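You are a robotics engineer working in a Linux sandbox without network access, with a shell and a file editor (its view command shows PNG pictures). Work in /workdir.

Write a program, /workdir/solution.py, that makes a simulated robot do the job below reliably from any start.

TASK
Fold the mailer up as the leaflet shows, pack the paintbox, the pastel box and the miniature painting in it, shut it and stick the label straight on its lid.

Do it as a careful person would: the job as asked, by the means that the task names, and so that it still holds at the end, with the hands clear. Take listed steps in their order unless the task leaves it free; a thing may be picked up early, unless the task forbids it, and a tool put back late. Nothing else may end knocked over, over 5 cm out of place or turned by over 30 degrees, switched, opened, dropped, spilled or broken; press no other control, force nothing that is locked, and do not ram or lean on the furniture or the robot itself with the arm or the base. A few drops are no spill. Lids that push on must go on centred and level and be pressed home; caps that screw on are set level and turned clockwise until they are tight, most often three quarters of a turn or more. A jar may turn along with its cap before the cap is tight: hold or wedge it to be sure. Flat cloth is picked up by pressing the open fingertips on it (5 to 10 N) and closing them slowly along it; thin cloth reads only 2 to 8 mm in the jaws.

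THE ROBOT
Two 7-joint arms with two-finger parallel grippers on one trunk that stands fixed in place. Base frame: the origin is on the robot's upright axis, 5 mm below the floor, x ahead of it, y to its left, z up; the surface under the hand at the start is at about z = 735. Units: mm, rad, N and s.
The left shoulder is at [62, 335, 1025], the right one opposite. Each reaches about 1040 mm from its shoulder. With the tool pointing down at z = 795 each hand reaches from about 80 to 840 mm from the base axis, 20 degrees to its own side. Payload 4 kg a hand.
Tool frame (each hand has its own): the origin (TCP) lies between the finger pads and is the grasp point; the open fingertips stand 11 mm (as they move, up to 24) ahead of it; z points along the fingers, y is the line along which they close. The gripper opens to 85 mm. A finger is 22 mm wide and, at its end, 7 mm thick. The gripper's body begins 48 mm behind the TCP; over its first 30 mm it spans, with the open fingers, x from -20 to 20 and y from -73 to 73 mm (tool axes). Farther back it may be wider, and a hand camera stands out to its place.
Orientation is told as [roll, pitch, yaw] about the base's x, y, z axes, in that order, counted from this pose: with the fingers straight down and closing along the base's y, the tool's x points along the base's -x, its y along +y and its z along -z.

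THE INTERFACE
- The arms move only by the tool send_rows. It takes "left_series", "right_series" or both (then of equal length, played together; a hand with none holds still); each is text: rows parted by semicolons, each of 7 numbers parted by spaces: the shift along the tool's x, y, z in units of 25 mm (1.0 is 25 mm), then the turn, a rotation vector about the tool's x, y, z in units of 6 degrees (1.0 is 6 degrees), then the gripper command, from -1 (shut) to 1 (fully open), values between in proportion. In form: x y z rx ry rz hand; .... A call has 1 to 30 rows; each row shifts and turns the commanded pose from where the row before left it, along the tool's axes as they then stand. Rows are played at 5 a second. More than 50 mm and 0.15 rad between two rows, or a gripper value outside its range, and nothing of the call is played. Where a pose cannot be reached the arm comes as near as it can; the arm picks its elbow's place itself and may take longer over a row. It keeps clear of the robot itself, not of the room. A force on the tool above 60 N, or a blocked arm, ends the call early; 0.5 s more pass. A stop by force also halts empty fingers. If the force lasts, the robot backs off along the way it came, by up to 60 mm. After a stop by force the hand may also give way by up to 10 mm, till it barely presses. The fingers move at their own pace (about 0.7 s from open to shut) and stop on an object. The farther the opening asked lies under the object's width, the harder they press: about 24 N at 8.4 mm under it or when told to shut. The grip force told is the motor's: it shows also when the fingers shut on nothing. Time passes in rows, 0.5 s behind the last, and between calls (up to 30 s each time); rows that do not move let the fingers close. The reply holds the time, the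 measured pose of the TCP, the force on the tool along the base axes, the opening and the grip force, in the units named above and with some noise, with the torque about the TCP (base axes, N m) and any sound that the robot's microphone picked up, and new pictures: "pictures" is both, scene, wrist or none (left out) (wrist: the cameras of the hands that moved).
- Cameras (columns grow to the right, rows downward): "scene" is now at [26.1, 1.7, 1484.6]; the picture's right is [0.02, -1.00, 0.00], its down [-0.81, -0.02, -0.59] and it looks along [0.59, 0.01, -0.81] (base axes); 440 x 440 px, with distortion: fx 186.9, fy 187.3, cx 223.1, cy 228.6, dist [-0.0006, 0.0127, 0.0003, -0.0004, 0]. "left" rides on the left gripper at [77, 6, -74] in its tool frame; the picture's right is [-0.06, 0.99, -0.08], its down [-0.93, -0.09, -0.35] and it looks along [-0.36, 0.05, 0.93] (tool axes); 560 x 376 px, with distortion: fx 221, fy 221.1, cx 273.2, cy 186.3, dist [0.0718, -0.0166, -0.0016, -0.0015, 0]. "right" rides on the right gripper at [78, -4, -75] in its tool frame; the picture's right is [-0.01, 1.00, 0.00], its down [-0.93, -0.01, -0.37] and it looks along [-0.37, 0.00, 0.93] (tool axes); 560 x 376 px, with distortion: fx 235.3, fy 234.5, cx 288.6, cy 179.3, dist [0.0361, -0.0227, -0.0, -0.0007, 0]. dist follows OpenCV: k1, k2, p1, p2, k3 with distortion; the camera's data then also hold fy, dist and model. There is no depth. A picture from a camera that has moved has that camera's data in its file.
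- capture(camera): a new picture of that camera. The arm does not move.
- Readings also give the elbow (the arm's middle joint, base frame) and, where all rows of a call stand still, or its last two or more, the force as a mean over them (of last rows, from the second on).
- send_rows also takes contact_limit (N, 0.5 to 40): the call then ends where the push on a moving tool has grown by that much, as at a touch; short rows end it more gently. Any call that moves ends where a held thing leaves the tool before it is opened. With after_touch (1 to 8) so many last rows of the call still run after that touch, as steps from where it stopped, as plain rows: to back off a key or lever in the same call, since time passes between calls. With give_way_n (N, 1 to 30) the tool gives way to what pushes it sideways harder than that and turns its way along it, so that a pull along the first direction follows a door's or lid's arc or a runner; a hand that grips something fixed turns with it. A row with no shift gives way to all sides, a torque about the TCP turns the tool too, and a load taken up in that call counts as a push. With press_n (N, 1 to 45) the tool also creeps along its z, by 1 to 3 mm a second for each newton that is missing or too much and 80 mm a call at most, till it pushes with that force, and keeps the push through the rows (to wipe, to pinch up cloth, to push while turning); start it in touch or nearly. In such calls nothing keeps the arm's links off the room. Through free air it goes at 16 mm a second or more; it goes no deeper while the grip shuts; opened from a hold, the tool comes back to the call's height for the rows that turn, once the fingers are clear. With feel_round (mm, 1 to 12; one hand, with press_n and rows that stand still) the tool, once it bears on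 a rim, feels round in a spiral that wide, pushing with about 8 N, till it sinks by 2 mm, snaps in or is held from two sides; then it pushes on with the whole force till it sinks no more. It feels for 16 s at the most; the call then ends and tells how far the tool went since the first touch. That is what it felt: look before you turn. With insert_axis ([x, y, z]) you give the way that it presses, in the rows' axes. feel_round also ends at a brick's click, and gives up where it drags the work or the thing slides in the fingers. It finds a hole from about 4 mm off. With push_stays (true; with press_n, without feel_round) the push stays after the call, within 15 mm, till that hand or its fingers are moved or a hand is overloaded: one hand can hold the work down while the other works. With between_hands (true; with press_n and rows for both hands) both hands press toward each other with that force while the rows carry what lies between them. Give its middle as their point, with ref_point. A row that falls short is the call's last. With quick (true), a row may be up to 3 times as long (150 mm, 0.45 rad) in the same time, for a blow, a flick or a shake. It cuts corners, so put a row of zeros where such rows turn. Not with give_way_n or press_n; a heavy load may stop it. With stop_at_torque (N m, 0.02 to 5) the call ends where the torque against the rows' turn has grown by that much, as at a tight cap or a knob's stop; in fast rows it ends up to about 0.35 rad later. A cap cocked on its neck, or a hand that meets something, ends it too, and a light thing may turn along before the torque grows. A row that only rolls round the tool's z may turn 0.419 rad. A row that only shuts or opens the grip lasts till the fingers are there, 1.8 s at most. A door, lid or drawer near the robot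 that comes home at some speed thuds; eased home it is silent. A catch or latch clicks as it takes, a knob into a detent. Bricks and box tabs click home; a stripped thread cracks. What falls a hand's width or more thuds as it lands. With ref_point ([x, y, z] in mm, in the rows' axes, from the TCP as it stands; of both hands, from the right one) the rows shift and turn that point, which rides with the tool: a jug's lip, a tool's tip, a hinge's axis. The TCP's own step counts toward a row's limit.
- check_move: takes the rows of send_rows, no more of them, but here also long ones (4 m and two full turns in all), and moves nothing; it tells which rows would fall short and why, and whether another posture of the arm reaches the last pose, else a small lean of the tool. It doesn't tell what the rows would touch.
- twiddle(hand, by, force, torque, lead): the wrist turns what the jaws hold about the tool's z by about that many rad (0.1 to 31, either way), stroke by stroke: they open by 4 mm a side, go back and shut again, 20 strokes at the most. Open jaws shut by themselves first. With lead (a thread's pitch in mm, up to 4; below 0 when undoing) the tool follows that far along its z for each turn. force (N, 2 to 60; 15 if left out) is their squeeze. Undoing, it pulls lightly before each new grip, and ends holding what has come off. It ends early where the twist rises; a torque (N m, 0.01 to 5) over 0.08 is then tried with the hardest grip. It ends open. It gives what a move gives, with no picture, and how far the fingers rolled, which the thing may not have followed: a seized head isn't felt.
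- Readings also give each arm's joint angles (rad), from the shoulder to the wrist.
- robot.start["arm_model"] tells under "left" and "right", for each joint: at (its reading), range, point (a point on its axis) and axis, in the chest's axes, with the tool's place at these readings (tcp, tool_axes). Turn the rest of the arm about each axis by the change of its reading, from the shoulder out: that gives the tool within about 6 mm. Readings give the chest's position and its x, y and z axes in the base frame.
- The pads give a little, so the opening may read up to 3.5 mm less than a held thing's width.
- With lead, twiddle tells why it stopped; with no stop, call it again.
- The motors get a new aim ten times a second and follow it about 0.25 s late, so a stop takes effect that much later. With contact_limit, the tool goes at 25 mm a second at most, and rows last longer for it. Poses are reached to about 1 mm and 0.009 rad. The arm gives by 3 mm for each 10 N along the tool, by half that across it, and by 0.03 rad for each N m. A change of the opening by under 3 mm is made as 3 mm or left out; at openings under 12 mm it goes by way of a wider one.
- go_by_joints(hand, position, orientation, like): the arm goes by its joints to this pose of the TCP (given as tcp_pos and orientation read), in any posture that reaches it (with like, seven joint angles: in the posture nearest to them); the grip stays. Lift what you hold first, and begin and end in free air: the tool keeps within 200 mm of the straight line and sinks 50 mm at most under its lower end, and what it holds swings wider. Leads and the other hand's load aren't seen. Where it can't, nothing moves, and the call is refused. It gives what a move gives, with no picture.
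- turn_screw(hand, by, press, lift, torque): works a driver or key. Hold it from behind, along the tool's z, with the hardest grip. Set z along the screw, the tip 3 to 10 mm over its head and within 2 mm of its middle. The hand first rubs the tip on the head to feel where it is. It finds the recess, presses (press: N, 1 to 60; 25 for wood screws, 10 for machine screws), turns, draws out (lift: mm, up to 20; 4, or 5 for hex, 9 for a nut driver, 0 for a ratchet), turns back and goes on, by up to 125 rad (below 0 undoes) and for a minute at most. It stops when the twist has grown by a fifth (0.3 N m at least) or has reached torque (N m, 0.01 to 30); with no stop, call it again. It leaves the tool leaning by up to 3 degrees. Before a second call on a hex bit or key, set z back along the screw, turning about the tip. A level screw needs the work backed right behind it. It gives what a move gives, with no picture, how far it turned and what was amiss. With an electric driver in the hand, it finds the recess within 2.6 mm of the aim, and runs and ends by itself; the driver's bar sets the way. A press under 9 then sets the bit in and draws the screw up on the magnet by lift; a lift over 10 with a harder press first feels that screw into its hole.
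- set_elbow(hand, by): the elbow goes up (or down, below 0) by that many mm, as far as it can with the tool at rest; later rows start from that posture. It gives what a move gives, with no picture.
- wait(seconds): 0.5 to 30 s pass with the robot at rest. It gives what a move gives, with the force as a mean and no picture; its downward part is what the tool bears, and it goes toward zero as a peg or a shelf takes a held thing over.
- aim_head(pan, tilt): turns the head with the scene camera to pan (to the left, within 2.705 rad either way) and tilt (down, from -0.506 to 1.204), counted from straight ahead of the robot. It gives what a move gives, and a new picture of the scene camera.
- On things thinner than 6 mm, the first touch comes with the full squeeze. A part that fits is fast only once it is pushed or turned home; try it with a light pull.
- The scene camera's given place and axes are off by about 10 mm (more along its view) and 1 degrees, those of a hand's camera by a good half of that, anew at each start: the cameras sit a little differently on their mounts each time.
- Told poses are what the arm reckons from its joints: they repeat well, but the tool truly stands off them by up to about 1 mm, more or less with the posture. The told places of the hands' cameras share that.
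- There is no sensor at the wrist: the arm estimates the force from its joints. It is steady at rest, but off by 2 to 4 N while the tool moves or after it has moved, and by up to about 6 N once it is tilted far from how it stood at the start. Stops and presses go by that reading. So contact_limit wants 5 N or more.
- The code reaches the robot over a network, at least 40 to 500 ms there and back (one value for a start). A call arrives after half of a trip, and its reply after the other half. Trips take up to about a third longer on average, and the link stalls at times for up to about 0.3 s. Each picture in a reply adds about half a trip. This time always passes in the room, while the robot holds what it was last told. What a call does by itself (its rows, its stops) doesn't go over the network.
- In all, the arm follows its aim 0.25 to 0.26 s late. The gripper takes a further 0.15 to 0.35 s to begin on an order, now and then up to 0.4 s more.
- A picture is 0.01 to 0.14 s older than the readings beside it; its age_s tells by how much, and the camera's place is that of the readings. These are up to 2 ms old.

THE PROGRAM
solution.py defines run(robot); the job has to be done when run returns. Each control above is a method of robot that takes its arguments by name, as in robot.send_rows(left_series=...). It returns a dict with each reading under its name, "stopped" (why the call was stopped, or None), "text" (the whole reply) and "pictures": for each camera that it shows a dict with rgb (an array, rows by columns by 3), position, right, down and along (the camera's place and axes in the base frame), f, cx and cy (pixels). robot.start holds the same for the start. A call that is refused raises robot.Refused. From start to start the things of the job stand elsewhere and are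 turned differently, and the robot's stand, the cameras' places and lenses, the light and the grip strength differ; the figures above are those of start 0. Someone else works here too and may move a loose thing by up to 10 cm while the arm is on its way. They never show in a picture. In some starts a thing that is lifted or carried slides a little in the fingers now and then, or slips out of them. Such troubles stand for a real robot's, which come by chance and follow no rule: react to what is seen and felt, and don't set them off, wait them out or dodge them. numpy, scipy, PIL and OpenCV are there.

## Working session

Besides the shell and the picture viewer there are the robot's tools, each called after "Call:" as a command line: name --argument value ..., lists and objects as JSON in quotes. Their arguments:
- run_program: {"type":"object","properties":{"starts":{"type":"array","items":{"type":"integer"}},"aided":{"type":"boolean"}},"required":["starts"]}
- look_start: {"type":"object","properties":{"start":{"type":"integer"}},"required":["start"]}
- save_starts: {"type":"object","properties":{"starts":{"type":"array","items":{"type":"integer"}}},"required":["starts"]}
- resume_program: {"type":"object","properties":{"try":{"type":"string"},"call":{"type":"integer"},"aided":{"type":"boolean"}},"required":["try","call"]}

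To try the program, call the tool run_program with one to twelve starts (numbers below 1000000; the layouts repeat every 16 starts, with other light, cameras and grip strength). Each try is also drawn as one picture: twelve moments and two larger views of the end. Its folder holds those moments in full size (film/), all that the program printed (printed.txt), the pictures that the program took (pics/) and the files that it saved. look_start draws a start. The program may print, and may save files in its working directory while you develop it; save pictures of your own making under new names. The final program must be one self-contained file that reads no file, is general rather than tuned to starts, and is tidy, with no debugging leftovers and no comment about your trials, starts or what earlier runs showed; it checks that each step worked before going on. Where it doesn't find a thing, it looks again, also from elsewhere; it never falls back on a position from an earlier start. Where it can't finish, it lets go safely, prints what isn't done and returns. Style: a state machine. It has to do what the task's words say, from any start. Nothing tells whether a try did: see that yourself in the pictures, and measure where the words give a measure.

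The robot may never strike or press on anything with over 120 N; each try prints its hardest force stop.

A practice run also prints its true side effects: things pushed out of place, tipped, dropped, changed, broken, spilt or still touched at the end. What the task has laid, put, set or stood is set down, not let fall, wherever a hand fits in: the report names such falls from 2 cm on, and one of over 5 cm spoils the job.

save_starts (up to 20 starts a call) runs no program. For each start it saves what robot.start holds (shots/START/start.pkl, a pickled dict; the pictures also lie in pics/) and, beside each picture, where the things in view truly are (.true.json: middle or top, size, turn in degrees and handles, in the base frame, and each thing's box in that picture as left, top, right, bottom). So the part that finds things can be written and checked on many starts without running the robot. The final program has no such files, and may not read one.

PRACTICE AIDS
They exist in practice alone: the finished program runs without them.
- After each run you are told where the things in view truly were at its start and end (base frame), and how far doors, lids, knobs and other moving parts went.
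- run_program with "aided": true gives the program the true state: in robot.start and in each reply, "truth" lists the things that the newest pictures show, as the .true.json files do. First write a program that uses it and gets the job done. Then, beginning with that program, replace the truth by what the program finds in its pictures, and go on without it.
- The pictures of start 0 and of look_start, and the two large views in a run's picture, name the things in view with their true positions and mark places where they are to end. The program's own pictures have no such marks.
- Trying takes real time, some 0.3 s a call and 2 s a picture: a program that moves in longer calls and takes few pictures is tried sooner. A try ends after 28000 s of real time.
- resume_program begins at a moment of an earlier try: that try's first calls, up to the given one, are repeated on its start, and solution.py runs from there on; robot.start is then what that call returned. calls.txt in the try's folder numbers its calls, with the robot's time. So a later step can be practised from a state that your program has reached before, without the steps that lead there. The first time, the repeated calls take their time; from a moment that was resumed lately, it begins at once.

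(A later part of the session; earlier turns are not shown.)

```bash
cd /workdir; cat dev/src/c_rig.py dev/src/b_arm.py
```

```text
# ---------------------------------------------------------------- the robot

TOOL_DOWN = np.diag([-1.0, 1.0, -1.0])
NAMES = {RIGHT: "right", LEFT: "left"}
BODY_PARTS = [((-130, -480, -1000), (160, 480, -285)), ((-110, -50, -285), (-10, 50, 420)), ((-120, -110, 400), (70, 110, 560))]


class Rig:
    """The robot: plays paths given in the base frame, and keeps the newest readings."""

    def __init__(self, robot):
        self.robot = robot
        self.readings = dict(robot.start)
        self.clicks = 0
        self.chest = Frame(vec(*robot.start["chest position"]), np.array(robot.start["chest axes"]).T)
        self.hands = {side: Hand(self, side) for side in SIDES}

    def call(self, control, **arguments):
        try:
            reply = getattr(self.robot, control)(**arguments)
        except self.robot.Refused as refusal:
            raise Trouble(f"{control} was refused: {refusal}") from None
        self.readings.update(reply)
        self.clicks += reply["text"].count("click")
        return reply

    def wait(self, seconds):
        self.call("wait", seconds=seconds)

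    def picture(self, camera):
        return self.call("capture", camera=camera)["pictures"][camera]

    def play(self, paths, stride=45, swing=0.14, settle=0, **limits):
        """Move hands together along equally long paths, by at most a stride and a swing for each row."""
        rows = {hand: [] for hand in paths}
        for stage in zip(*(pairwise([hand.aim, *path]) for hand, path in paths.items())):
            steps = max(steps_between(a, b, stride, swing) for a, b in stage)
            for hand, (a, b) in zip(paths, stage):
                rows[hand] += between(a, b, steps)
        rows = {hand: poses + poses[-1:] * settle for hand, poses in rows.items()}
        while any(rows.values()):
            series = {f"{hand.name}_series": ";".join(self.row(a, b) for a, b in pairwise([hand.aim, *poses[:30]]))
                      for hand, poses in rows.items()}
            reply = self.call("send_rows", **series, **limits)
            if reply["stopped"] or "out of reach" in reply["text"]:
                return self.resume(reply, rows, stride, swing)
            for hand, poses in rows.items():
                hand.aim, rows[hand] = poses[:30][-1], poses[30:]

    def resume(self, reply, rows, stride, swing):
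        """Go on after a stop that only tells of card leaving the fingers; any other stop is a trouble."""
        reason = reply["stopped"] or "a pose is out of reach"
        if "held thing left" not in reason or any(len(hand.load) for hand in rows):
            for hand in self.hands.values() if reply["stopped"] else rows:
                hand.synchronise()
            raise Trouble(reason)
        played = int(reason.split("row ")[1].split()[0].strip(":")) - 1
        left = len(next(iter(rows.values()))) - played
        rest = {hand: rows[hand][played:] if hand in rows else [hand.aim] * left for hand in self.hands.values()}
        for hand in rest:
            hand.synchronise()
        self.play(rest, stride * 1.05, swing * 1.03)

    @staticmethod
    def row(a, b):
        values = (*(b.p - a.p) @ a.R / 25, *np.degrees(rotation_vector(a.R.T @ b.R)) / 6, np.clip(b.g / 42.5 - 1, -1, 1))
        return " ".join(f"{value:.6f}" for value in values)


class Hand:
    """One arm with its gripper. Its aim is the commanded pose, from which it lags under a load."""

    def __init__(self, rig, side):
        self.rig, self.side, self.name = rig, side, NAMES[side]
        self.arm = Arm(rig.readings["arm_model"][self.name], rig.chest, side)
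        self.body = [Block(rig.chest, low, high) for low, high in BODY_PARTS]
        self.body += [Block(rig.chest, (10, y - 52, -285), (114, y + 52, top)) for y, top in ((-side * 335, -90), (side * 335, 120))]
        self.aim = self.pose
        self.load = NO_LOAD

    def read(self, what):
        return np.array(self.rig.readings[f"{self.name}_{what}"], float)

    @property
    def pose(self):
        R = Rotation.from_euler("xyz", self.read("orientation")).as_matrix() @ TOOL_DOWN
        return Pose(self.read("tcp_pos"), R, float(np.clip(self.read("opening"), 0, 85)))

    @property
    def joints(self):
        return self.read("joint angles")

    def tool_balls(self):
        return np.vstack([hand_balls(self.pose.g), self.load])

    def balls(self):
        centres, radii = self.arm.balls(self.joints[None], self.tool_balls())
        return centres[0], radii

    def around(self, blocks):
        return Surroundings(self.body + blocks, *self.rig.hands[-self.side].balls())

    def synchronise(self):
        self.aim = self.pose.opened(self.aim.g)

    def move(self, path, **pace):
        self.rig.play({self: path}, **pace)

    def grip(self, opening):
        """Drive the fingers to an opening, and tell the one that they reach."""
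        self.move([self.aim.opened(opening)], settle=4)
        return self.pose.g

    def lead(self, force):
        """How far the aim has to lead the tool for it to push with a force."""
        return self.arm.compliance(self.joints) @ force

    def pressing(self, path, force):
        """The aims with which the tool follows a close-set path while it pushes with a force."""
        q, aims = self.joints[None], []
        for pose in path:
            q = self.arm.solve(q, pose, 3)[0]
            aims.append(pose.moved(self.arm.compliance(q[0]) @ force))
        return aims

    def push(self):
        """The force with which the tool pushes, from how far it lags."""
        return np.linalg.solve(self.arm.compliance(self.joints), self.aim.p - self.pose.p)

    def press(self, force):
        """Push down with a force on what the tool rests against."""
        self.move([self.aim._replace(p=self.pose.p + self.lead(-force * Z))], stride=3, settle=2)

    def relax(self):
        self.move([self.pose.opened(self.aim.g)], stride=8)

    def feel(self, direction, reach):
        """Step in a direction until the tool is held up, and return the pose of the first touch."""
        self.synchronise()
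        start = self.aim
        for distance in np.arange(2.5, reach + 2.5, 2.5):
            self.move([start.moved(direction * distance)], settle=1)
            travel = (self.pose.p - start.p) @ direction
            if distance - travel > 1.5:
                return start.moved(direction * travel)
        raise Trouble("the finger met nothing where it should have")

    def bear(self, pose, limit, rounds=7):
        """Push on toward a pose against a springy load, with no more than a limit of force."""
        self.move([pose], stride=5)
        for _ in range(rounds):
            lead = self.aim.p - pose.p + 0.7 * (pose.p - self.pose.p)
            force = length(np.linalg.solve(self.arm.compliance(self.joints), lead))
            self.move([pose.moved(lead * limit / max(force, limit))], stride=4, settle=3)

    def best_ease(self, path, blocks):
        return self.arm.options(filled_in(path, 60, 0.25), self.joints, Surroundings(self.body + blocks))[1].max(initial=-9)

    def merit(self, path, blocks):
        """How well a path suits the arm and keeps clear of some blocks."""
        return min(self.best_ease(path, blocks), 0.3 + clearance(*swept_balls(path), blocks + self.body).min() / 50)

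    def easiest(self, paths, blocks):
        """The path with the most merit, with a liking for the earlier ones."""
        best = (-np.inf, 0)
        for k, path in enumerate(paths):
            if best[0] < 1 - 0.1 * k:
                best = max(best, (self.merit(path, blocks) - 0.1 * k, k))
        return paths[best[1]]

    def reach(self, path, blocks, other_stays=True):
        """Go through free air to the first pose of a path, in a posture that suits all of it."""
        around, rows = self.around(blocks), filled_in(path)
        later = around if other_stays else Surroundings(around.blocks)
        straight = filled_in([self.aim.opened(self.pose.g), path[0]])
        gaps = around.gaps(*swept_balls(straight, self.load))
        is_free = (gaps >= np.minimum(np.minimum(gaps[0], gaps[-1]) - 3, Router.MARGIN)).all()
        direct = self.arm.ease(self.joints[None], straight + rows, later)[0] if is_free else -np.inf
        if direct < 0.7:
            postures, ease = self.arm.options(rows, self.joints, later)
            ease = np.minimum(ease, self.arm.ease(postures, [], around)) if len(postures) else ease
            merit = ease - 0.1 - 0.08 * abs(postures - self.joints).max(1)
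            for k in np.argsort(-merit)[:4]:
                if ease[k] > -0.1 and merit[k] > direct and self.travel(postures[k], around):
                    break
            else:
                if direct < -0.1:
                    raise Trouble(f"the {self.name} arm has no free way to where it is needed")
        self.move(path[:1], settle=1)
        self.synchronise()

    def stand_aside(self, blocks):
        """Take the whole arm out of the head camera's view and the other arm's way."""
        pose = Pose(vec(170, -self.side * 670, 1060), tool_axes(-Z, turn(Z, self.side * 40) @ X), self.aim.g)
        if length(self.pose.p - pose.p) > 20:
            postures = self.arm.postures(pose, vec(self.side * 1.2, 0, 0, 1.7, 0, 1.4, self.side * 2))
            if not self.travel(postures[abs(postures[:, [2, 4]]).sum(1).argmin()], self.around(blocks)):
                self.reach([pose], blocks)

    def travel(self, goal, around):
        router = Router(self.arm, self.tool_balls(), around, self.joints, goal)
        way = router.search()
        if way is None:
            return False
        for q in [q for a, b in pairwise([self.joints, *way]) for q in router.legs(a, b)]:
            (tcp,), (R,), _, _ = self.arm.forward(q[None])
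            orientation = Rotation.from_matrix(R @ TOOL_DOWN).as_euler("xyz")
            try:
                reply = self.rig.call("go_by_joints", hand=self.name, position=tcp.tolist(), orientation=orientation.tolist(),
                                      like=q.tolist())
            except Trouble:
                if abs(q - self.joints).max() < 0.5:
                    raise
                return self.travel((q + self.joints) / 2, around) and self.travel(goal, around)
            for hand in self.rig.hands.values() if reply["stopped"] else [self]:
                hand.synchronise()
            if reply["stopped"]:
                raise Trouble(reply["stopped"])
        return True


# ---------------------------------------------------------------- arm model and route planning

HAND_BALLS = np.array([(0, 0, -72, 26), (0, 0, -102, 42), (-34, 0, -102, 27), (84, 0, -100, 26), (55, 0, -108, 16),
                       (52, 24, -155, 28), (52, -24, -155, 28), (0, 0, -150, 44), (0, 0, -200, 44), (0, 0, -255, 48),
                       (0, 0, -309, 58)], float)
FOREARM_SHARES, UPPER_ARM_SHARES = (0, 0.2, 0.4, 0.6, 0.8, 1), (0.18, 0.36, 0.54, 0.72)
LINK_RADII = vec(35, 48, 48, 48, 52, 62, 55, 55, 55, 58)
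LEAST_ELBOW_BEND = 0.15
NO_LOAD = np.zeros((0, 4))


def hand_balls(opening):
    """Balls (x, y, z, radius in tool axes) that stand for the hand up to the wrist."""
    w, tip = opening / 2, tip_lead(opening)
    finger = np.array([(5, w + 4, tip - 6, 6), (-5, w + 4, tip - 6, 6), (0, w + 6, tip - 18, 11), (0, w + 7, tip - 34, 12),
                       (0, w + 15, tip - 50, 16), (0, 32 + 0.66 * w, -42, 17), (0, 44 + 0.3 * w, -68, 22)])
    return np.vstack([finger, finger * (1, -1, 1, 1), HAND_BALLS])


def swept_balls(poses, load=NO_LOAD):
    balls = [np.vstack([hand_balls(pose.g), load]) for pose in poses]
    return np.array([pose.p + b[:, :3] @ pose.R.T for pose, b in zip(poses, balls)]), balls[0][:, 3]


class Surroundings(NamedTuple):
    """What an arm has to keep clear of: blocks, and the balls of the other arm."""
    blocks: list
    centres: np.ndarray = NO_LOAD[:, :3]
    radii: np.ndarray = NO_LOAD[:, 3]

    def gaps(self, centres, radii):
        squares = (centres ** 2).sum(-1)[..., None] + (self.centres ** 2).sum(-1) - 2 * centres @ self.centres.T
        to_arm = (np.sqrt(np.maximum(squares, 0)) - self.radii).min(-1, initial=np.inf) - radii
        return np.minimum(to_arm, clearance(centres, radii, self.blocks))


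class Arm:
    """Kinematics of one arm, for many postures at once."""

    def __init__(self, model, chest, side):
        self.side = side
        self.rest = vec(*model["at"])
        self.low, self.high = np.array(model["range"]).T
        self.low[3] = LEAST_ELBOW_BEND
        self.points = chest.point(model["point"])
        self.shoulder = self.points[1]
        self.axes = unit(np.array(model["axis"]) @ chest.R.T)
        self.crosses = np.array([np.cross(np.eye(3), axis) for axis in self.axes])
        self.tool = chest.times(Frame(vec(*model["tcp"]), Rotation.from_matrix(np.array(model["tool_axes"]).T).as_matrix()))
        self.random = np.random.default_rng(0)

    def forward(self, q):
        """TCP, tool axes, joint points and joint axes."""
        R, t = np.tile(np.eye(3), (len(q), 1, 1)), np.zeros((len(q), 3))
        points, axes = [], []
        for point, axis, cross, angle in zip(self.points, self.axes, self.crosses, (q - self.rest).T):
            points.append(t + R @ point)
            axes.append(R @ axis)
            R = R @ (np.eye(3) + np.sin(angle)[:, None, None] * cross + (1 - np.cos(angle))[:, None, None] * (cross @ cross))
            t = points[-1] - R @ point
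        return t + R @ self.tool.o, R @ self.tool.R, np.stack(points, 1), np.stack(axes, 1)

    def solve(self, q, pose, rounds):
        """Least joint motion to a pose, as the robot's own control does it, and what is left of the way."""
        for _ in range(rounds):
            tcp, R, points, axes = self.forward(q)
            error = np.hstack([pose.p - tcp, 300 * rotation_vector(pose.R @ R.swapaxes(1, 2))])
            jacobian = np.concatenate([np.cross(axes, tcp[:, None] - points), 300 * axes], 2)
            step = (jacobian @ np.linalg.solve(jacobian.swapaxes(1, 2) @ jacobian + 100 * np.eye(6), error[..., None]))[..., 0]
            q = q + step / np.maximum(1, 2 * abs(step).max(1, keepdims=True))
        return q, length(error)

    def postures(self, pose, near):
        """Different postures within the joint limits that reach a pose."""
        seeds = self.random.uniform(vec(-2, 0, -2.4, 0.6, -3, -1.8, -3), vec(2, 1.6, 2.4, 2.2, 3, 1.8, 3), (70, 7))
        q, error = self.solve(np.vstack([near, near + self.random.normal(0, 0.35, (14, 7)), seeds]), pose, 22)
        q = wrapped(q, 2 * np.pi)
        return q[(error < 0.5) & (self.slack(q) > 0.02)]

    def slack(self, q):
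        return np.minimum(q - self.low, self.high - q).min(-1)

    @staticmethod
    def agility(q):
        """How far postures are from those in which joint axes line up, so that the tool cannot move every way."""
        return np.minimum.reduce([np.hypot(q[:, 5], np.cos(q[:, 4])), np.hypot(q[:, 1], np.cos(q[:, 2])), np.hypot(q[:, 1], q[:, 5])])

    def balls(self, q, tool_balls):
        tcp, R, points, _ = self.forward(q)
        shoulder, elbow, wrist = points[:, 1], points[:, 3], points[:, 5]
        links = [wrist + (elbow - wrist) * u for u in FOREARM_SHARES] + [elbow + (shoulder - elbow) * u for u in UPPER_ARM_SHARES]
        tool = tcp[:, None] + tool_balls[:, :3] @ R.swapaxes(1, 2)
        return np.concatenate([np.stack(links, 1), tool], 1), np.append(LINK_RADII, tool_balls[:, 3])

    def ease(self, q, poses, around):
        """How freely the arm follows close-set poses from each posture: below 0 it cannot, 1 is ample."""
        track, worst = [q], np.ones(len(q))
        for pose in poses:
            q, error = self.solve(q, pose, 3)
            worst = np.minimum.reduce([worst, 2 - error, (0.75 - abs(q - track[-1]).max(1)) / 0.4, self.slack(q) / 0.3,
                                       (self.agility(q) - 0.15) / 0.35])
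            track.append(q)
        track = np.array(track[::2] + track[-1:])
        gaps = around.gaps(*self.balls(track.reshape(-1, 7), NO_LOAD)).reshape(len(track), len(q), -1)
        return np.minimum(worst, (gaps.min((0, 2)) - 15) / 70)

    def options(self, poses, near, around):
        """Postures for the first of some close-set poses, each with its ease for all of them."""
        postures = self.postures(poses[0], near)
        return postures, self.ease(postures, poses, around) if len(postures) else np.zeros(0)

    def compliance(self, q):
        """How far the TCP gives way under a force."""
        (tcp,), (R,), (points,), (axes,) = self.forward(q[None])
        levers = np.cross(axes, tcp - points)
        return levers.T @ np.diag([1 / 1.1e6] * 4 + [1 / 5.7e5] * 3) @ levers + R @ np.diag([0.17, 0.17, 0.3]) @ R.T


class Router:
    """Finds a way through joint space on which an arm touches nothing."""
    MARGIN = 30

    def __init__(self, arm, tool_balls, around, start, goal):
        self.arm, self.tool_balls, self.around = arm, tool_balls, around
        self.ends = np.array([start, goal])
        self.end_centres, radii = arm.balls(self.ends, tool_balls)
        self.end_gaps = around.gaps(self.end_centres, radii)

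    def free(self, a, b):
        q = np.linspace(a, b, int(abs(b - a) @ vec(22, 22, 18, 18, 10, 10, 4)) + 2)
        centres, radii = self.arm.balls(q, self.tool_balls)
        near_ends = (self.end_gaps - 3 + 0.08 * length(centres[:, None] - self.end_centres)).min(1)
        return bool((self.around.gaps(centres, radii) >= np.minimum(near_ends, self.MARGIN)).all())

    def search(self):
        """The postures to pass through after the start, or None."""
        start, goal = self.ends
        if self.free(start, goal):
            return [goal]
        trees = [[[start]], [[goal]]]
        for attempt in range(260):
            spread = 0.15 + attempt / 260
            via = start + (goal - start) * self.arm.random.uniform(-0.1, 1.1) + self.arm.random.normal(0, spread, 7)
            via[1] -= 0.25
            via = np.clip(via, self.arm.low + 0.1, self.arm.high - 0.1)
            ways = [min(tree, key=lambda way: length(way[-1] - via)) for tree in trees]
            joined = [self.free(way[-1], via) for way in ways]
            if all(joined):
                return self.shortened(ways[0] + [via] + ways[1][::-1])
            for tree, way, joins in zip(trees, ways, joined):
                if joins:
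                    tree.append(way + [via])
        return None

    def shortened(self, way):
        if len(way) == 1:
            return []
        farthest = next((k for k in range(len(way) - 1, 1, -1) if self.free(way[0], way[k])), 1)
        return [way[farthest]] + self.shortened(way[farthest:])

    def legs(self, a, b):
        """Split a joint move into parts on which the tool goes nearly straight."""
        tcp = self.arm.forward(np.linspace(a, b, 9))[0]
        bulge = length(tcp - np.linspace(tcp[0], tcp[-1], 9)).max()
        sag = min(tcp[0, 2], tcp[-1, 2]) - tcp[:, 2].min()
        if bulge < 110 and sag < 25:
            return [b]
        return self.legs(a, (a + b) / 2) + self.legs((a + b) / 2, b)
```

```bash
cd /workdir; cat dev/src/e_vision.py dev/src/f_survey.py
```

```text
# ---------------------------------------------------------------- cameras and edges

class View:
    """A picture, with the lens and place of its camera and the arms that stand in its way."""

    def __init__(self, picture, mount, arm_centres, arm_radii):
        self.rgb = np.asarray(picture["rgb"], np.float32)
        self.smooth = cv2.GaussianBlur(self.rgb, (0, 0), 0.6)
        axes = np.column_stack([picture[name] for name in ("right", "down", "along")])
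        self.told = Frame(vec(*picture["position"]), Rotation.from_matrix(axes).as_matrix())
        self.told_focal = vec(picture["f"], picture.get("fy", picture["f"]))
        self.middle = vec(picture["cx"], picture["cy"])
        self.distortion = picture.get("dist", np.zeros(5))
        self.arms = arm_centres, arm_radii
        self.play = np.zeros(3)
        self.mount(mount)

    def mount(self, error):
        """Allow for how the camera differs from its data: a shift and a turn in its own axes, and per cent of focal length."""
        self.frame = self.told.times(Frame(error[:3], Rotation.from_rotvec(error[3:6], degrees=True).as_matrix()))
        self.focal = self.told_focal * (1 + error[6] / 100)
        self.eye = self.frame.o

    def project(self, points):
        local = self.frame.local(points) @ (np.eye(3) + np.cross(np.eye(3), np.radians(self.play)))
        x, y = np.moveaxis(np.clip(local[..., :2] / np.maximum(local[..., 2:], 1), -1.6, 1.6), -1, 0)
        k1, k2, p1, p2, k3 = self.distortion
        r = x * x + y * y
        gain = 1 + r * (k1 + r * (k2 + r * k3))
        pixels = np.stack([x * gain + 2 * p1 * x * y + p2 * (r + 2 * x * x), y * gain + p1 * (r + 2 * y * y) + 2 * p2 * x * y], -1)
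        return np.where(r[..., None] < 2.5, pixels * self.focal + self.middle, -1000)

    def shows(self, points):
        pixels = self.project(points)
        seen = ((pixels > 3) & (pixels < vec(*self.rgb.shape[1::-1]) - 4)).all(-1)
        rays, ranges = unit(points - self.eye), length(points - self.eye)
        for centre, radius in zip(self.arms[0] - self.eye, self.arms[1] + 3):
            if length(centre) > radius + 12:
                along = rays @ centre
                seen &= (along < 0) | (along > ranges) | (centre @ centre - along ** 2 > radius ** 2)
        return seen

    def colours(self, pixels):
        """The colours at a two-dimensional array of pixels."""
        if not pixels.size:
            return np.zeros((*pixels.shape[:-1], 3))
        return cv2.remap(self.smooth, pixels.astype(np.float32), None, cv2.INTER_LINEAR, borderMode=cv2.BORDER_REPLICATE)

    def across(self, points, normals, tangents):
        """The pixels of edge points, and the directions in the picture that lead out over the edge."""
        pixels = self.project(points)
        ways = unit((self.project(points + tangents) - pixels)[:, ::-1] * (1, -1) + 1e-9)
        return pixels, ways * np.sign(((self.project(points + normals) - pixels) * ways).sum(1, keepdims=True))

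    def nearest_edges(self, pixels, ways, reach, of_white):
        """How far along each way white ends, or else the ground's colour begins, and whether that is clear."""
        offsets = np.arange(-reach - 1, reach + 1.1, 0.5)
        lines = pixels[:, None] + ways[:, None] * offsets[:, None]
        profile = sum(self.colours(lines + ways[:, None, ::-1] * (aside, -aside)) for aside in (-1, 0, 1)) / 3
        if of_white or not len(profile):
            profile = whiteness(profile)
        else:
            profile = 30 * np.tanh(length(profile - np.median(profile[:, -1], 0)) / 60) ** 2
        steps, least = profile[:, :-3] - profile[:, 3:], np.maximum(5, 0.11 * profile.max(1))
        offsets = offsets[:-3] + 0.75
        best = 1 + (steps * np.exp(-0.7 * (offsets / reach) ** 2))[:, 1:-1].argmax(1)
        before, peak, after = (steps[np.arange(len(steps)), best + k] for k in (-1, 0, 1))
        is_edge = (peak >= np.maximum(before, after)) & (peak > least)
        return offsets[best] + 0.25 * (after - before) / np.maximum(2 * peak - before - after, 1e-6), is_edge


def whiteness(rgb):
    """High on card and paper, and about nothing on the table, the fingers and the card's cut edges."""
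    return rgb[..., 2] - 0.4 * rgb[..., 0]


class Plan:
    """A picture laid out on a level plane, with rows along y and columns along x of the base frame."""

    def __init__(self, view, middle, half_size, grain):
        self.grain, self.corner = grain, middle - vec(*half_size, 0)
        self.points = self.point(np.stack(np.meshgrid(*(np.arange(2 * half / grain) for half in half_size)), -1))
        self.rgb = cv2.remap(view.rgb, view.project(self.points).astype(np.float32), None, cv2.INTER_LINEAR)
        self.seen = view.shows(self.points)

    def point(self, cells):
        return self.corner + np.asarray(cells, float) @ np.eye(3)[:2] * self.grain

    def cells(self, points):
        return ((points - self.corner)[..., :2] / self.grain).round().astype(np.int32)

    def cover(self, outlines):
        mask = np.zeros(self.seen.shape, np.uint8)
        for outline in outlines:
            cv2.fillConvexPoly(mask, cv2.convexHull(self.cells(outline)), 1)
        return mask > 0


def cast(points, eye, height):
    """Where points seem to lie on a level plane."""
    return eye + (points - eye) * (height - eye[2]) / (points[..., 2:] - eye[2])


class Edges:
    """The edges that a picture shows near the marks of a shape."""

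    def __init__(self, view, shape, reach):
        marks = shape.marks(view.eye)
        self.view = view
        self.sought = np.flatnonzero(shape.telling(view.eye) & view.shows(marks[0]))
        pixels, ways = view.across(*(part[self.sought] for part in marks))
        offsets, is_edge = view.nearest_edges(pixels, ways, reach, shape.is_white)
        self.found, self.ways = self.sought[is_edge], ways[is_edge]
        self.pixels = (pixels + ways * offsets[:, None])[is_edge]

    def misses(self, shape):
        return ((self.view.project(shape.marks(self.view.eye)[0][self.found]) - self.pixels) * self.ways).sum(1)


def fit_edges(views, shape_of, leeway, reaches=(7, 4, 2.5, 2.5)):
    """The parameters, expected within their leeway of zero, for which a shape best meets the edges in the views.
    Each view may also turn a little, by the play in the arm's joints."""
    def arranged(values):
        for view, play in zip(views, values[len(leeway):].reshape(-1, 3)):
            view.play = play.copy()
        return shape_of(values[:len(leeway)])

    def residuals(values, edges, tolerance):
        shape = arranged(values)
        misses = np.concatenate([seen.misses(shape) for seen in edges])
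        return np.append(np.sign(misses) * np.sqrt(np.log1p((misses / tolerance) ** 2)), values / scale)

    scale = np.append(leeway, [0.08] * 3 * len(views))
    values = np.zeros(len(scale))
    for reach in reaches:
        shape = arranged(values)
        edges = [Edges(view, shape, reach) for view in views]
        values = least_squares(residuals, values, x_scale=scale, max_nfev=12, xtol=1e-3, ftol=1e-4, args=(edges, reach / 4)).x
    arranged(values)
    return values[:len(leeway)]


def tally(views, shape, tolerance, chosen=None):
    """How many of a shape's marks the views should show as edges, and how many of them they show in place."""
    sought = met = 0
    for edges in (Edges(view, shape, tolerance + 1.2) for view in views):
        sought += len(edges.sought) if chosen is None else chosen[edges.sought].sum()
        met += ((abs(edges.misses(shape)) < tolerance) & (chosen is None or chosen[edges.found])).sum()
    return sought, met


def agreement(views, shape, chosen=None):
    """The share of a shape's edges that the views show in place; low too where they show hardly any."""
    sought, met = tally(views, shape, 1.3, chosen)
    return met / (sought + 3)


def evidence(views, tolerance, shape):
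    sought, met = tally(views, shape, tolerance)
    return met - 0.4 * sought


# ---------------------------------------------------------------- finding things

LABEL_HALF = vec(50, 47.5)
FEEDER_HEIGHT = 75
CORNERS = np.array([(-1, -1), (1, -1), (1, 1), (-1, 1)], float)


def grown(mask, cells):
    return ndimage.distance_transform_edt(~mask) <= cells if mask.any() else mask


def patches(mask, least=0):
    """The connected parts of a mask, largest first."""
    labels, count = ndimage.label(mask)
    areas = np.bincount(labels.ravel())
    return [labels == k for k in sorted(range(1, count + 1), key=lambda k: -areas[k]) if areas[k] >= least]


def bounding_frame(points):
    """The least rectangle round level points: its middle's frame, turned by under 45 degrees, and its half size."""
    yaw = wrapped(cv2.minAreaRect(points[:, :2].astype(np.float32))[2], 90)
    local = points @ turn(Z, yaw)
    return level_frame(*turn(Z, yaw) @ (local.max(0) + local.min(0)) / 2, yaw), np.ptp(local, axis=0)[:2] / 2


def tint(rgb):
    """Two numbers for a colour that do not change with its brightness."""
    logs = np.log(rgb + 12)
    return np.stack([logs[..., 0] - logs[..., 1], (logs[..., 0] + logs[..., 1] - 2 * logs[..., 2]) / 1.7], -1)


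def mailer_cover(plan, eye, mailer):
    outlines = [frame.point(panel.outline @ np.eye(3)[:2]) for frame, panel in zip(mailer.panel_frames(), PANELS.values())]
    return plan.cover(cast(outline, eye, plan.corner[2]) for outline in outlines)


def find_mailer(view, guess, yaws):
    """Search a picture for a mailer that is folded like a guess, in any place and turned from it by any of some yaws."""
    height = guess.frame.o[2] + CARD
    plan = Plan(view, vec(560, 0, height), (640, 900), 6)
    white = np.log(np.maximum(whiteness(plan.rgb), 0) + 25)
    white = np.where(plan.seen, white, np.median(white[plan.seen])).astype(np.float32)
    best = (-np.inf,)
    for yaw in yaws:
        shape = guess.shifted(0, 0, yaw)
        points, normals, _ = (part[shape.telling(view.eye)] for part in shape.marks(view.eye))
        stencil = np.zeros((151, 151), np.float32)
        for offset in (-12, -6, 6, 12):
            cells = 75.5 + (cast(points + offset * normals, view.eye, height) - guess.frame.o)[:, :2] / plan.grain
            columns, rows = np.clip(cells, 0, 150).astype(int).T
            np.add.at(stencil, (rows, columns), -np.sign(offset))
        _, score, _, cell = cv2.minMaxLoc(cv2.filter2D(white, -1, stencil))
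        best = max(best, (score, yaw, cell))
    return guess._replace(frame=level_frame(*plan.point(best[2]) - Z * CARD, guess.frame.yaw + best[1]))


def fit_mailer(views, guess, creases):
    """Slide and turn a mailer and bend some of its creases, until it meets the edges in the views."""
    def shape(values):
        return guess.shifted(*values[:3]).bent({name: guess.angle(name) + value for name, value in zip(creases, values[3:])})

    return shape(fit_edges(views, shape, vec(8, 8, 3, *[5] * len(creases)), (14, 8, 4, 2.5)))


def track_mailer(views, guess, creases):
    """Fit a mailer to the views, and search the whole range of each crease whose panels then are not where they seem."""
    best = fit_mailer(views, guess, creases)
    for crease in (name for name in PANELS if name in creases):
        chosen = np.array([hangs_on(name, crease) for name in PANELS])[RIM.panels]
        if agreement(views, best, chosen) < 0.55:
            other = max((best.bent({crease: angle}) for angle in range(-20, 125, 4)), key=partial(evidence, views, 3))
            if abs(other.angle(crease) - best.angle(crease)) > 4:
                other = fit_mailer(views, other, creases)
                if tally(views, other, 1.3, chosen)[1] > tally(views, best, 1.3, chosen)[1] + 8:
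                    best = max(best, other, key=partial(evidence, views, 1.3))
    return best


class Table(NamedTuple):
    """The table top, in a frame with x toward the wall, and the leaflet that stands on it."""
    frame: Frame
    half: np.ndarray
    leaflet: list

    def inside(self, points):
        return (self.half - abs(self.frame.local(points)[..., :2])).min(-1)

    def top(self):
        return Block(self.frame, (*-self.half - 20, -700), (*self.half + 20, 0))

    def fixtures(self):
        wall = Block(self.frame, (self.half[0] + 10, -2000, -700), (self.half[0] + 500, 2000, 1500))
        return [wall] + self.leaflet


def table_mask(plan, blank):
    """Where a plan shows the same colour as round the blank."""
    colours, brightness = tint(cv2.GaussianBlur(plan.rgb, (0, 0), 1)), plan.rgb.sum(-1)
    ring = grown(blank, 60 / plan.grain) & ~grown(blank, 15 / plan.grain) & plan.seen
    white = np.median(colours[blank & plan.seen], 0)
    wood = np.median(colours[ring], 0) - white
    share = (colours - white) @ wood / (wood @ wood)
    aside = length(colours - white - share[..., None] * wood)
    return (share > 0.55) & (aside < 0.06 + 0.2 * length(wood)) & (brightness > 0.4 * np.median(brightness[ring])) & plan.seen


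def find_table(view, mailer):
    plan = Plan(view, vec(660, 0, mailer.frame.o[2]), (520, 1000), 4)
    blank = mailer_cover(plan, view.eye, mailer)
    wood = ndimage.binary_opening(table_mask(plan, blank), iterations=2)
    frame, half = bounding_frame(plan.points[wood & patches(wood | grown(blank, 4))[0]])
    local = frame.local(plan.points)
    is_pale = plan.rgb.min(-1) > 0.45 * plan.rgb.max(-1)
    covered = (abs(local[..., :2]) < half - 20).all(-1) & is_pale & ~wood & ~grown(blank, 4) & plan.seen
    stands = patches(ndimage.binary_opening(covered, np.ones((7, 7))), least=30000 / plan.grain ** 2)
    return Table(frame, half, [block for patch in stands for block in leaflet_blocks(frame, local[patch])])


def leaflet_blocks(table, hidden):
    """Steps that enclose the leaning leaflet, from the part of the table that it hides."""
    def raggedness(yaw):
        depths = hidden @ turn(Z, yaw)[:, 0]
        return np.percentile(depths, 12) - np.percentile(depths, 0.2)

    yaw = min(range(-30, 31), key=raggedness)
    depths, widths, _ = (hidden @ turn(Z, yaw)).T
    front = np.percentile(depths, 0.2) - 6
    foot = widths[depths < front + 50]
    return [Block(table.times(level_frame(0, 0, 0, yaw)), (front + setback, foot.min() - 8, 0), (front + 205, foot.max() + 8, height))
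            for setback, height in ((0, 70), (25, 140), (50, 210), (75, 275))]


class Label(NamedTuple):
    """A flat label, in a frame with y toward the head of its text."""
    frame: Frame
    is_white = True

    def marks(self, eye):
        points, normals = (np.array(part) @ np.eye(3)[:2] for part in zip(*outline_marks(CORNERS * LABEL_HALF, 3)))
        return self.frame.point(points), normals @ self.frame.R.T, np.cross(Z, normals) @ self.frame.R.T

    def telling(self, eye):
        return True

    def shifted(self, x, y, yaw, z=0):
        return Label(self.frame.times(level_frame(x, y, z, yaw)))

    def feeder(self):
        return [Block(self.frame, (-62, -25, -FEEDER_HEIGHT), (62, 97, 2)), Block(self.frame, (-50, -48, -3), (50, 48, 2))]


def find_label(view, mailer, table):
    """Search a picture for the white label, and tell by the dark feeder under it which way it faces."""
    plan = Plan(view, vec(580, 0, table.frame.o[2] + FEEDER_HEIGHT), (440, 800), 2.5)
    free = ~grown(mailer_cover(plan, view.eye, mailer), 2) & plan.seen & (table.inside(plan.points) > -90)
    white, light = np.log(ndimage.grey_closing(plan.rgb.min(-1), 5) + 20), np.log(plan.rgb.max(-1) + 20)
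    white[~free] = np.median(white[free])
    offsets = np.stack(np.meshgrid(*[np.arange(-34, 35) * plan.grain] * 2), -1)
    found = []
    for yaw in range(0, 90, 5):
        beyond = abs(offsets @ turn(Z, yaw)[:2, :2]).max(-1) - LABEL_HALF.mean()
        paper, border = abs(beyond + 10) < 10, abs(beyond - 5) < 5
        contrasts = cv2.filter2D(white, -1, paper / paper.sum() - border / border.sum())
        _, contrast, _, cell = cv2.minMaxLoc(contrasts, free.astype(np.uint8))
        for facing in range(yaw, 360, 90):
            label = Label(level_frame(*plan.point(cell), facing))
            feeder, sheet = (plan.cover([cast(block.corners(), view.eye, plan.corner[2])]) for block in label.feeder())
            found.append((contrast + light[sheet].mean() - light[feeder & ~sheet].mean(), label))
    return max(found, key=lambda entry: entry[0])[1]


def fit_level(views, shape, leeway, reaches=(7, 4, 2.5, 2.5)):
    """Slide and turn a shape, and raise it if a fourth leeway is given, until it meets the edges in the views."""
    return shape.shifted(*fit_edges(views, lambda values: shape.shifted(*values), vec(*leeway), reaches))


PAINTING, PASTELS, PAINTBOX = "miniature painting", "pastel box", "paintbox"
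USUAL_HALF = {PAINTING: vec(38, 25.5), PASTELS: vec(35, 24), PAINTBOX: vec(55, 23)}
ITEM_HEIGHT, LEAST_ITEM_WIDTH = 16, 36


class Item(NamedTuple):
    """A flat box, in a frame under its middle with x along its length."""
    frame: Frame
    half: np.ndarray
    is_white = False

    def marks(self, eye):
        points, normals = (np.array(part) for part in zip(*outline_marks(CORNERS, 0.1)))
        points, normals = self.frame.point(points * self.half @ np.eye(3)[:2]), normals @ self.frame.R.T[:2]
        is_turned_away = ((points - eye) * normals).sum(1, keepdims=True) > 0
        return points + Z * ITEM_HEIGHT * is_turned_away, normals, np.cross(Z, normals)

    def telling(self, eye):
        return True

    def shifted(self, x, y, yaw, longer=0, wider=0):
        return Item(self.frame.times(level_frame(x, y, 0, yaw)), self.half + (longer, wider))

    def moved(self, shift):
        return Item(Frame(self.frame.o + shift, self.frame.R), self.half)

    def block(self):
        return Block(self.frame, (*-self.half, 0), (*self.half, ITEM_HEIGHT + 1))


def find_item(name, plan, ground, least_score=0.6):
    """Search the ground of a plan for an item by its size and colours; None if it is not there."""
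    if not ground.any():
        return None
    logs = np.log(plan.rgb + 12)
    logs = np.where(ground[..., None], logs, np.median(logs[ground], 0))
    coarse = ndimage.median_filter(logs[::round(20 / plan.grain), ::round(20 / plan.grain)], (15, 15, 1))
    red, green, blue = np.moveaxis(logs - cv2.resize(coarse, logs.shape[1::-1]), -1, 0) * ground
    odd = np.minimum(1, np.hypot(red - green, green - blue) / 0.35 + np.maximum(abs(green) - 0.2, 0) / 0.4)
    teal, purple = red - green < -0.3, (blue - green > 0.35) & (red - green > 0.05)
    orange = (red - green > 0.08) & (blue - green < 0.1)
    colour = {PAINTING: 2.0 * purple - teal, PASTELS: 0.6 * orange - 3.0 * purple - 3.0 * teal, PAINTBOX: 1.0 * teal - orange}[name]
    offsets = np.stack(np.meshgrid(*[np.arange(-round(80 / plan.grain), round(80 / plan.grain) + 1) * plan.grain] * 2), -1)
    best = (-np.inf,)
    for yaw in range(0, 180, 6):
        beyond = (abs(offsets @ turn(Z, yaw)[:2, :2]) - USUAL_HALF[name]).max(-1)
        top, border = (part / part.sum() for part in (beyond < 0, abs(beyond - 7) < 7))
        _, score, _, cell = cv2.minMaxLoc(cv2.filter2D(odd, -1, top - border) + cv2.filter2D(colour, -1, top))
        best = max(best, (score, yaw, cell))
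    score, yaw, cell = best
    return Item(level_frame(*plan.point(cell) - Z * ITEM_HEIGHT, yaw), USUAL_HALF[name]) if score > least_score else None
```

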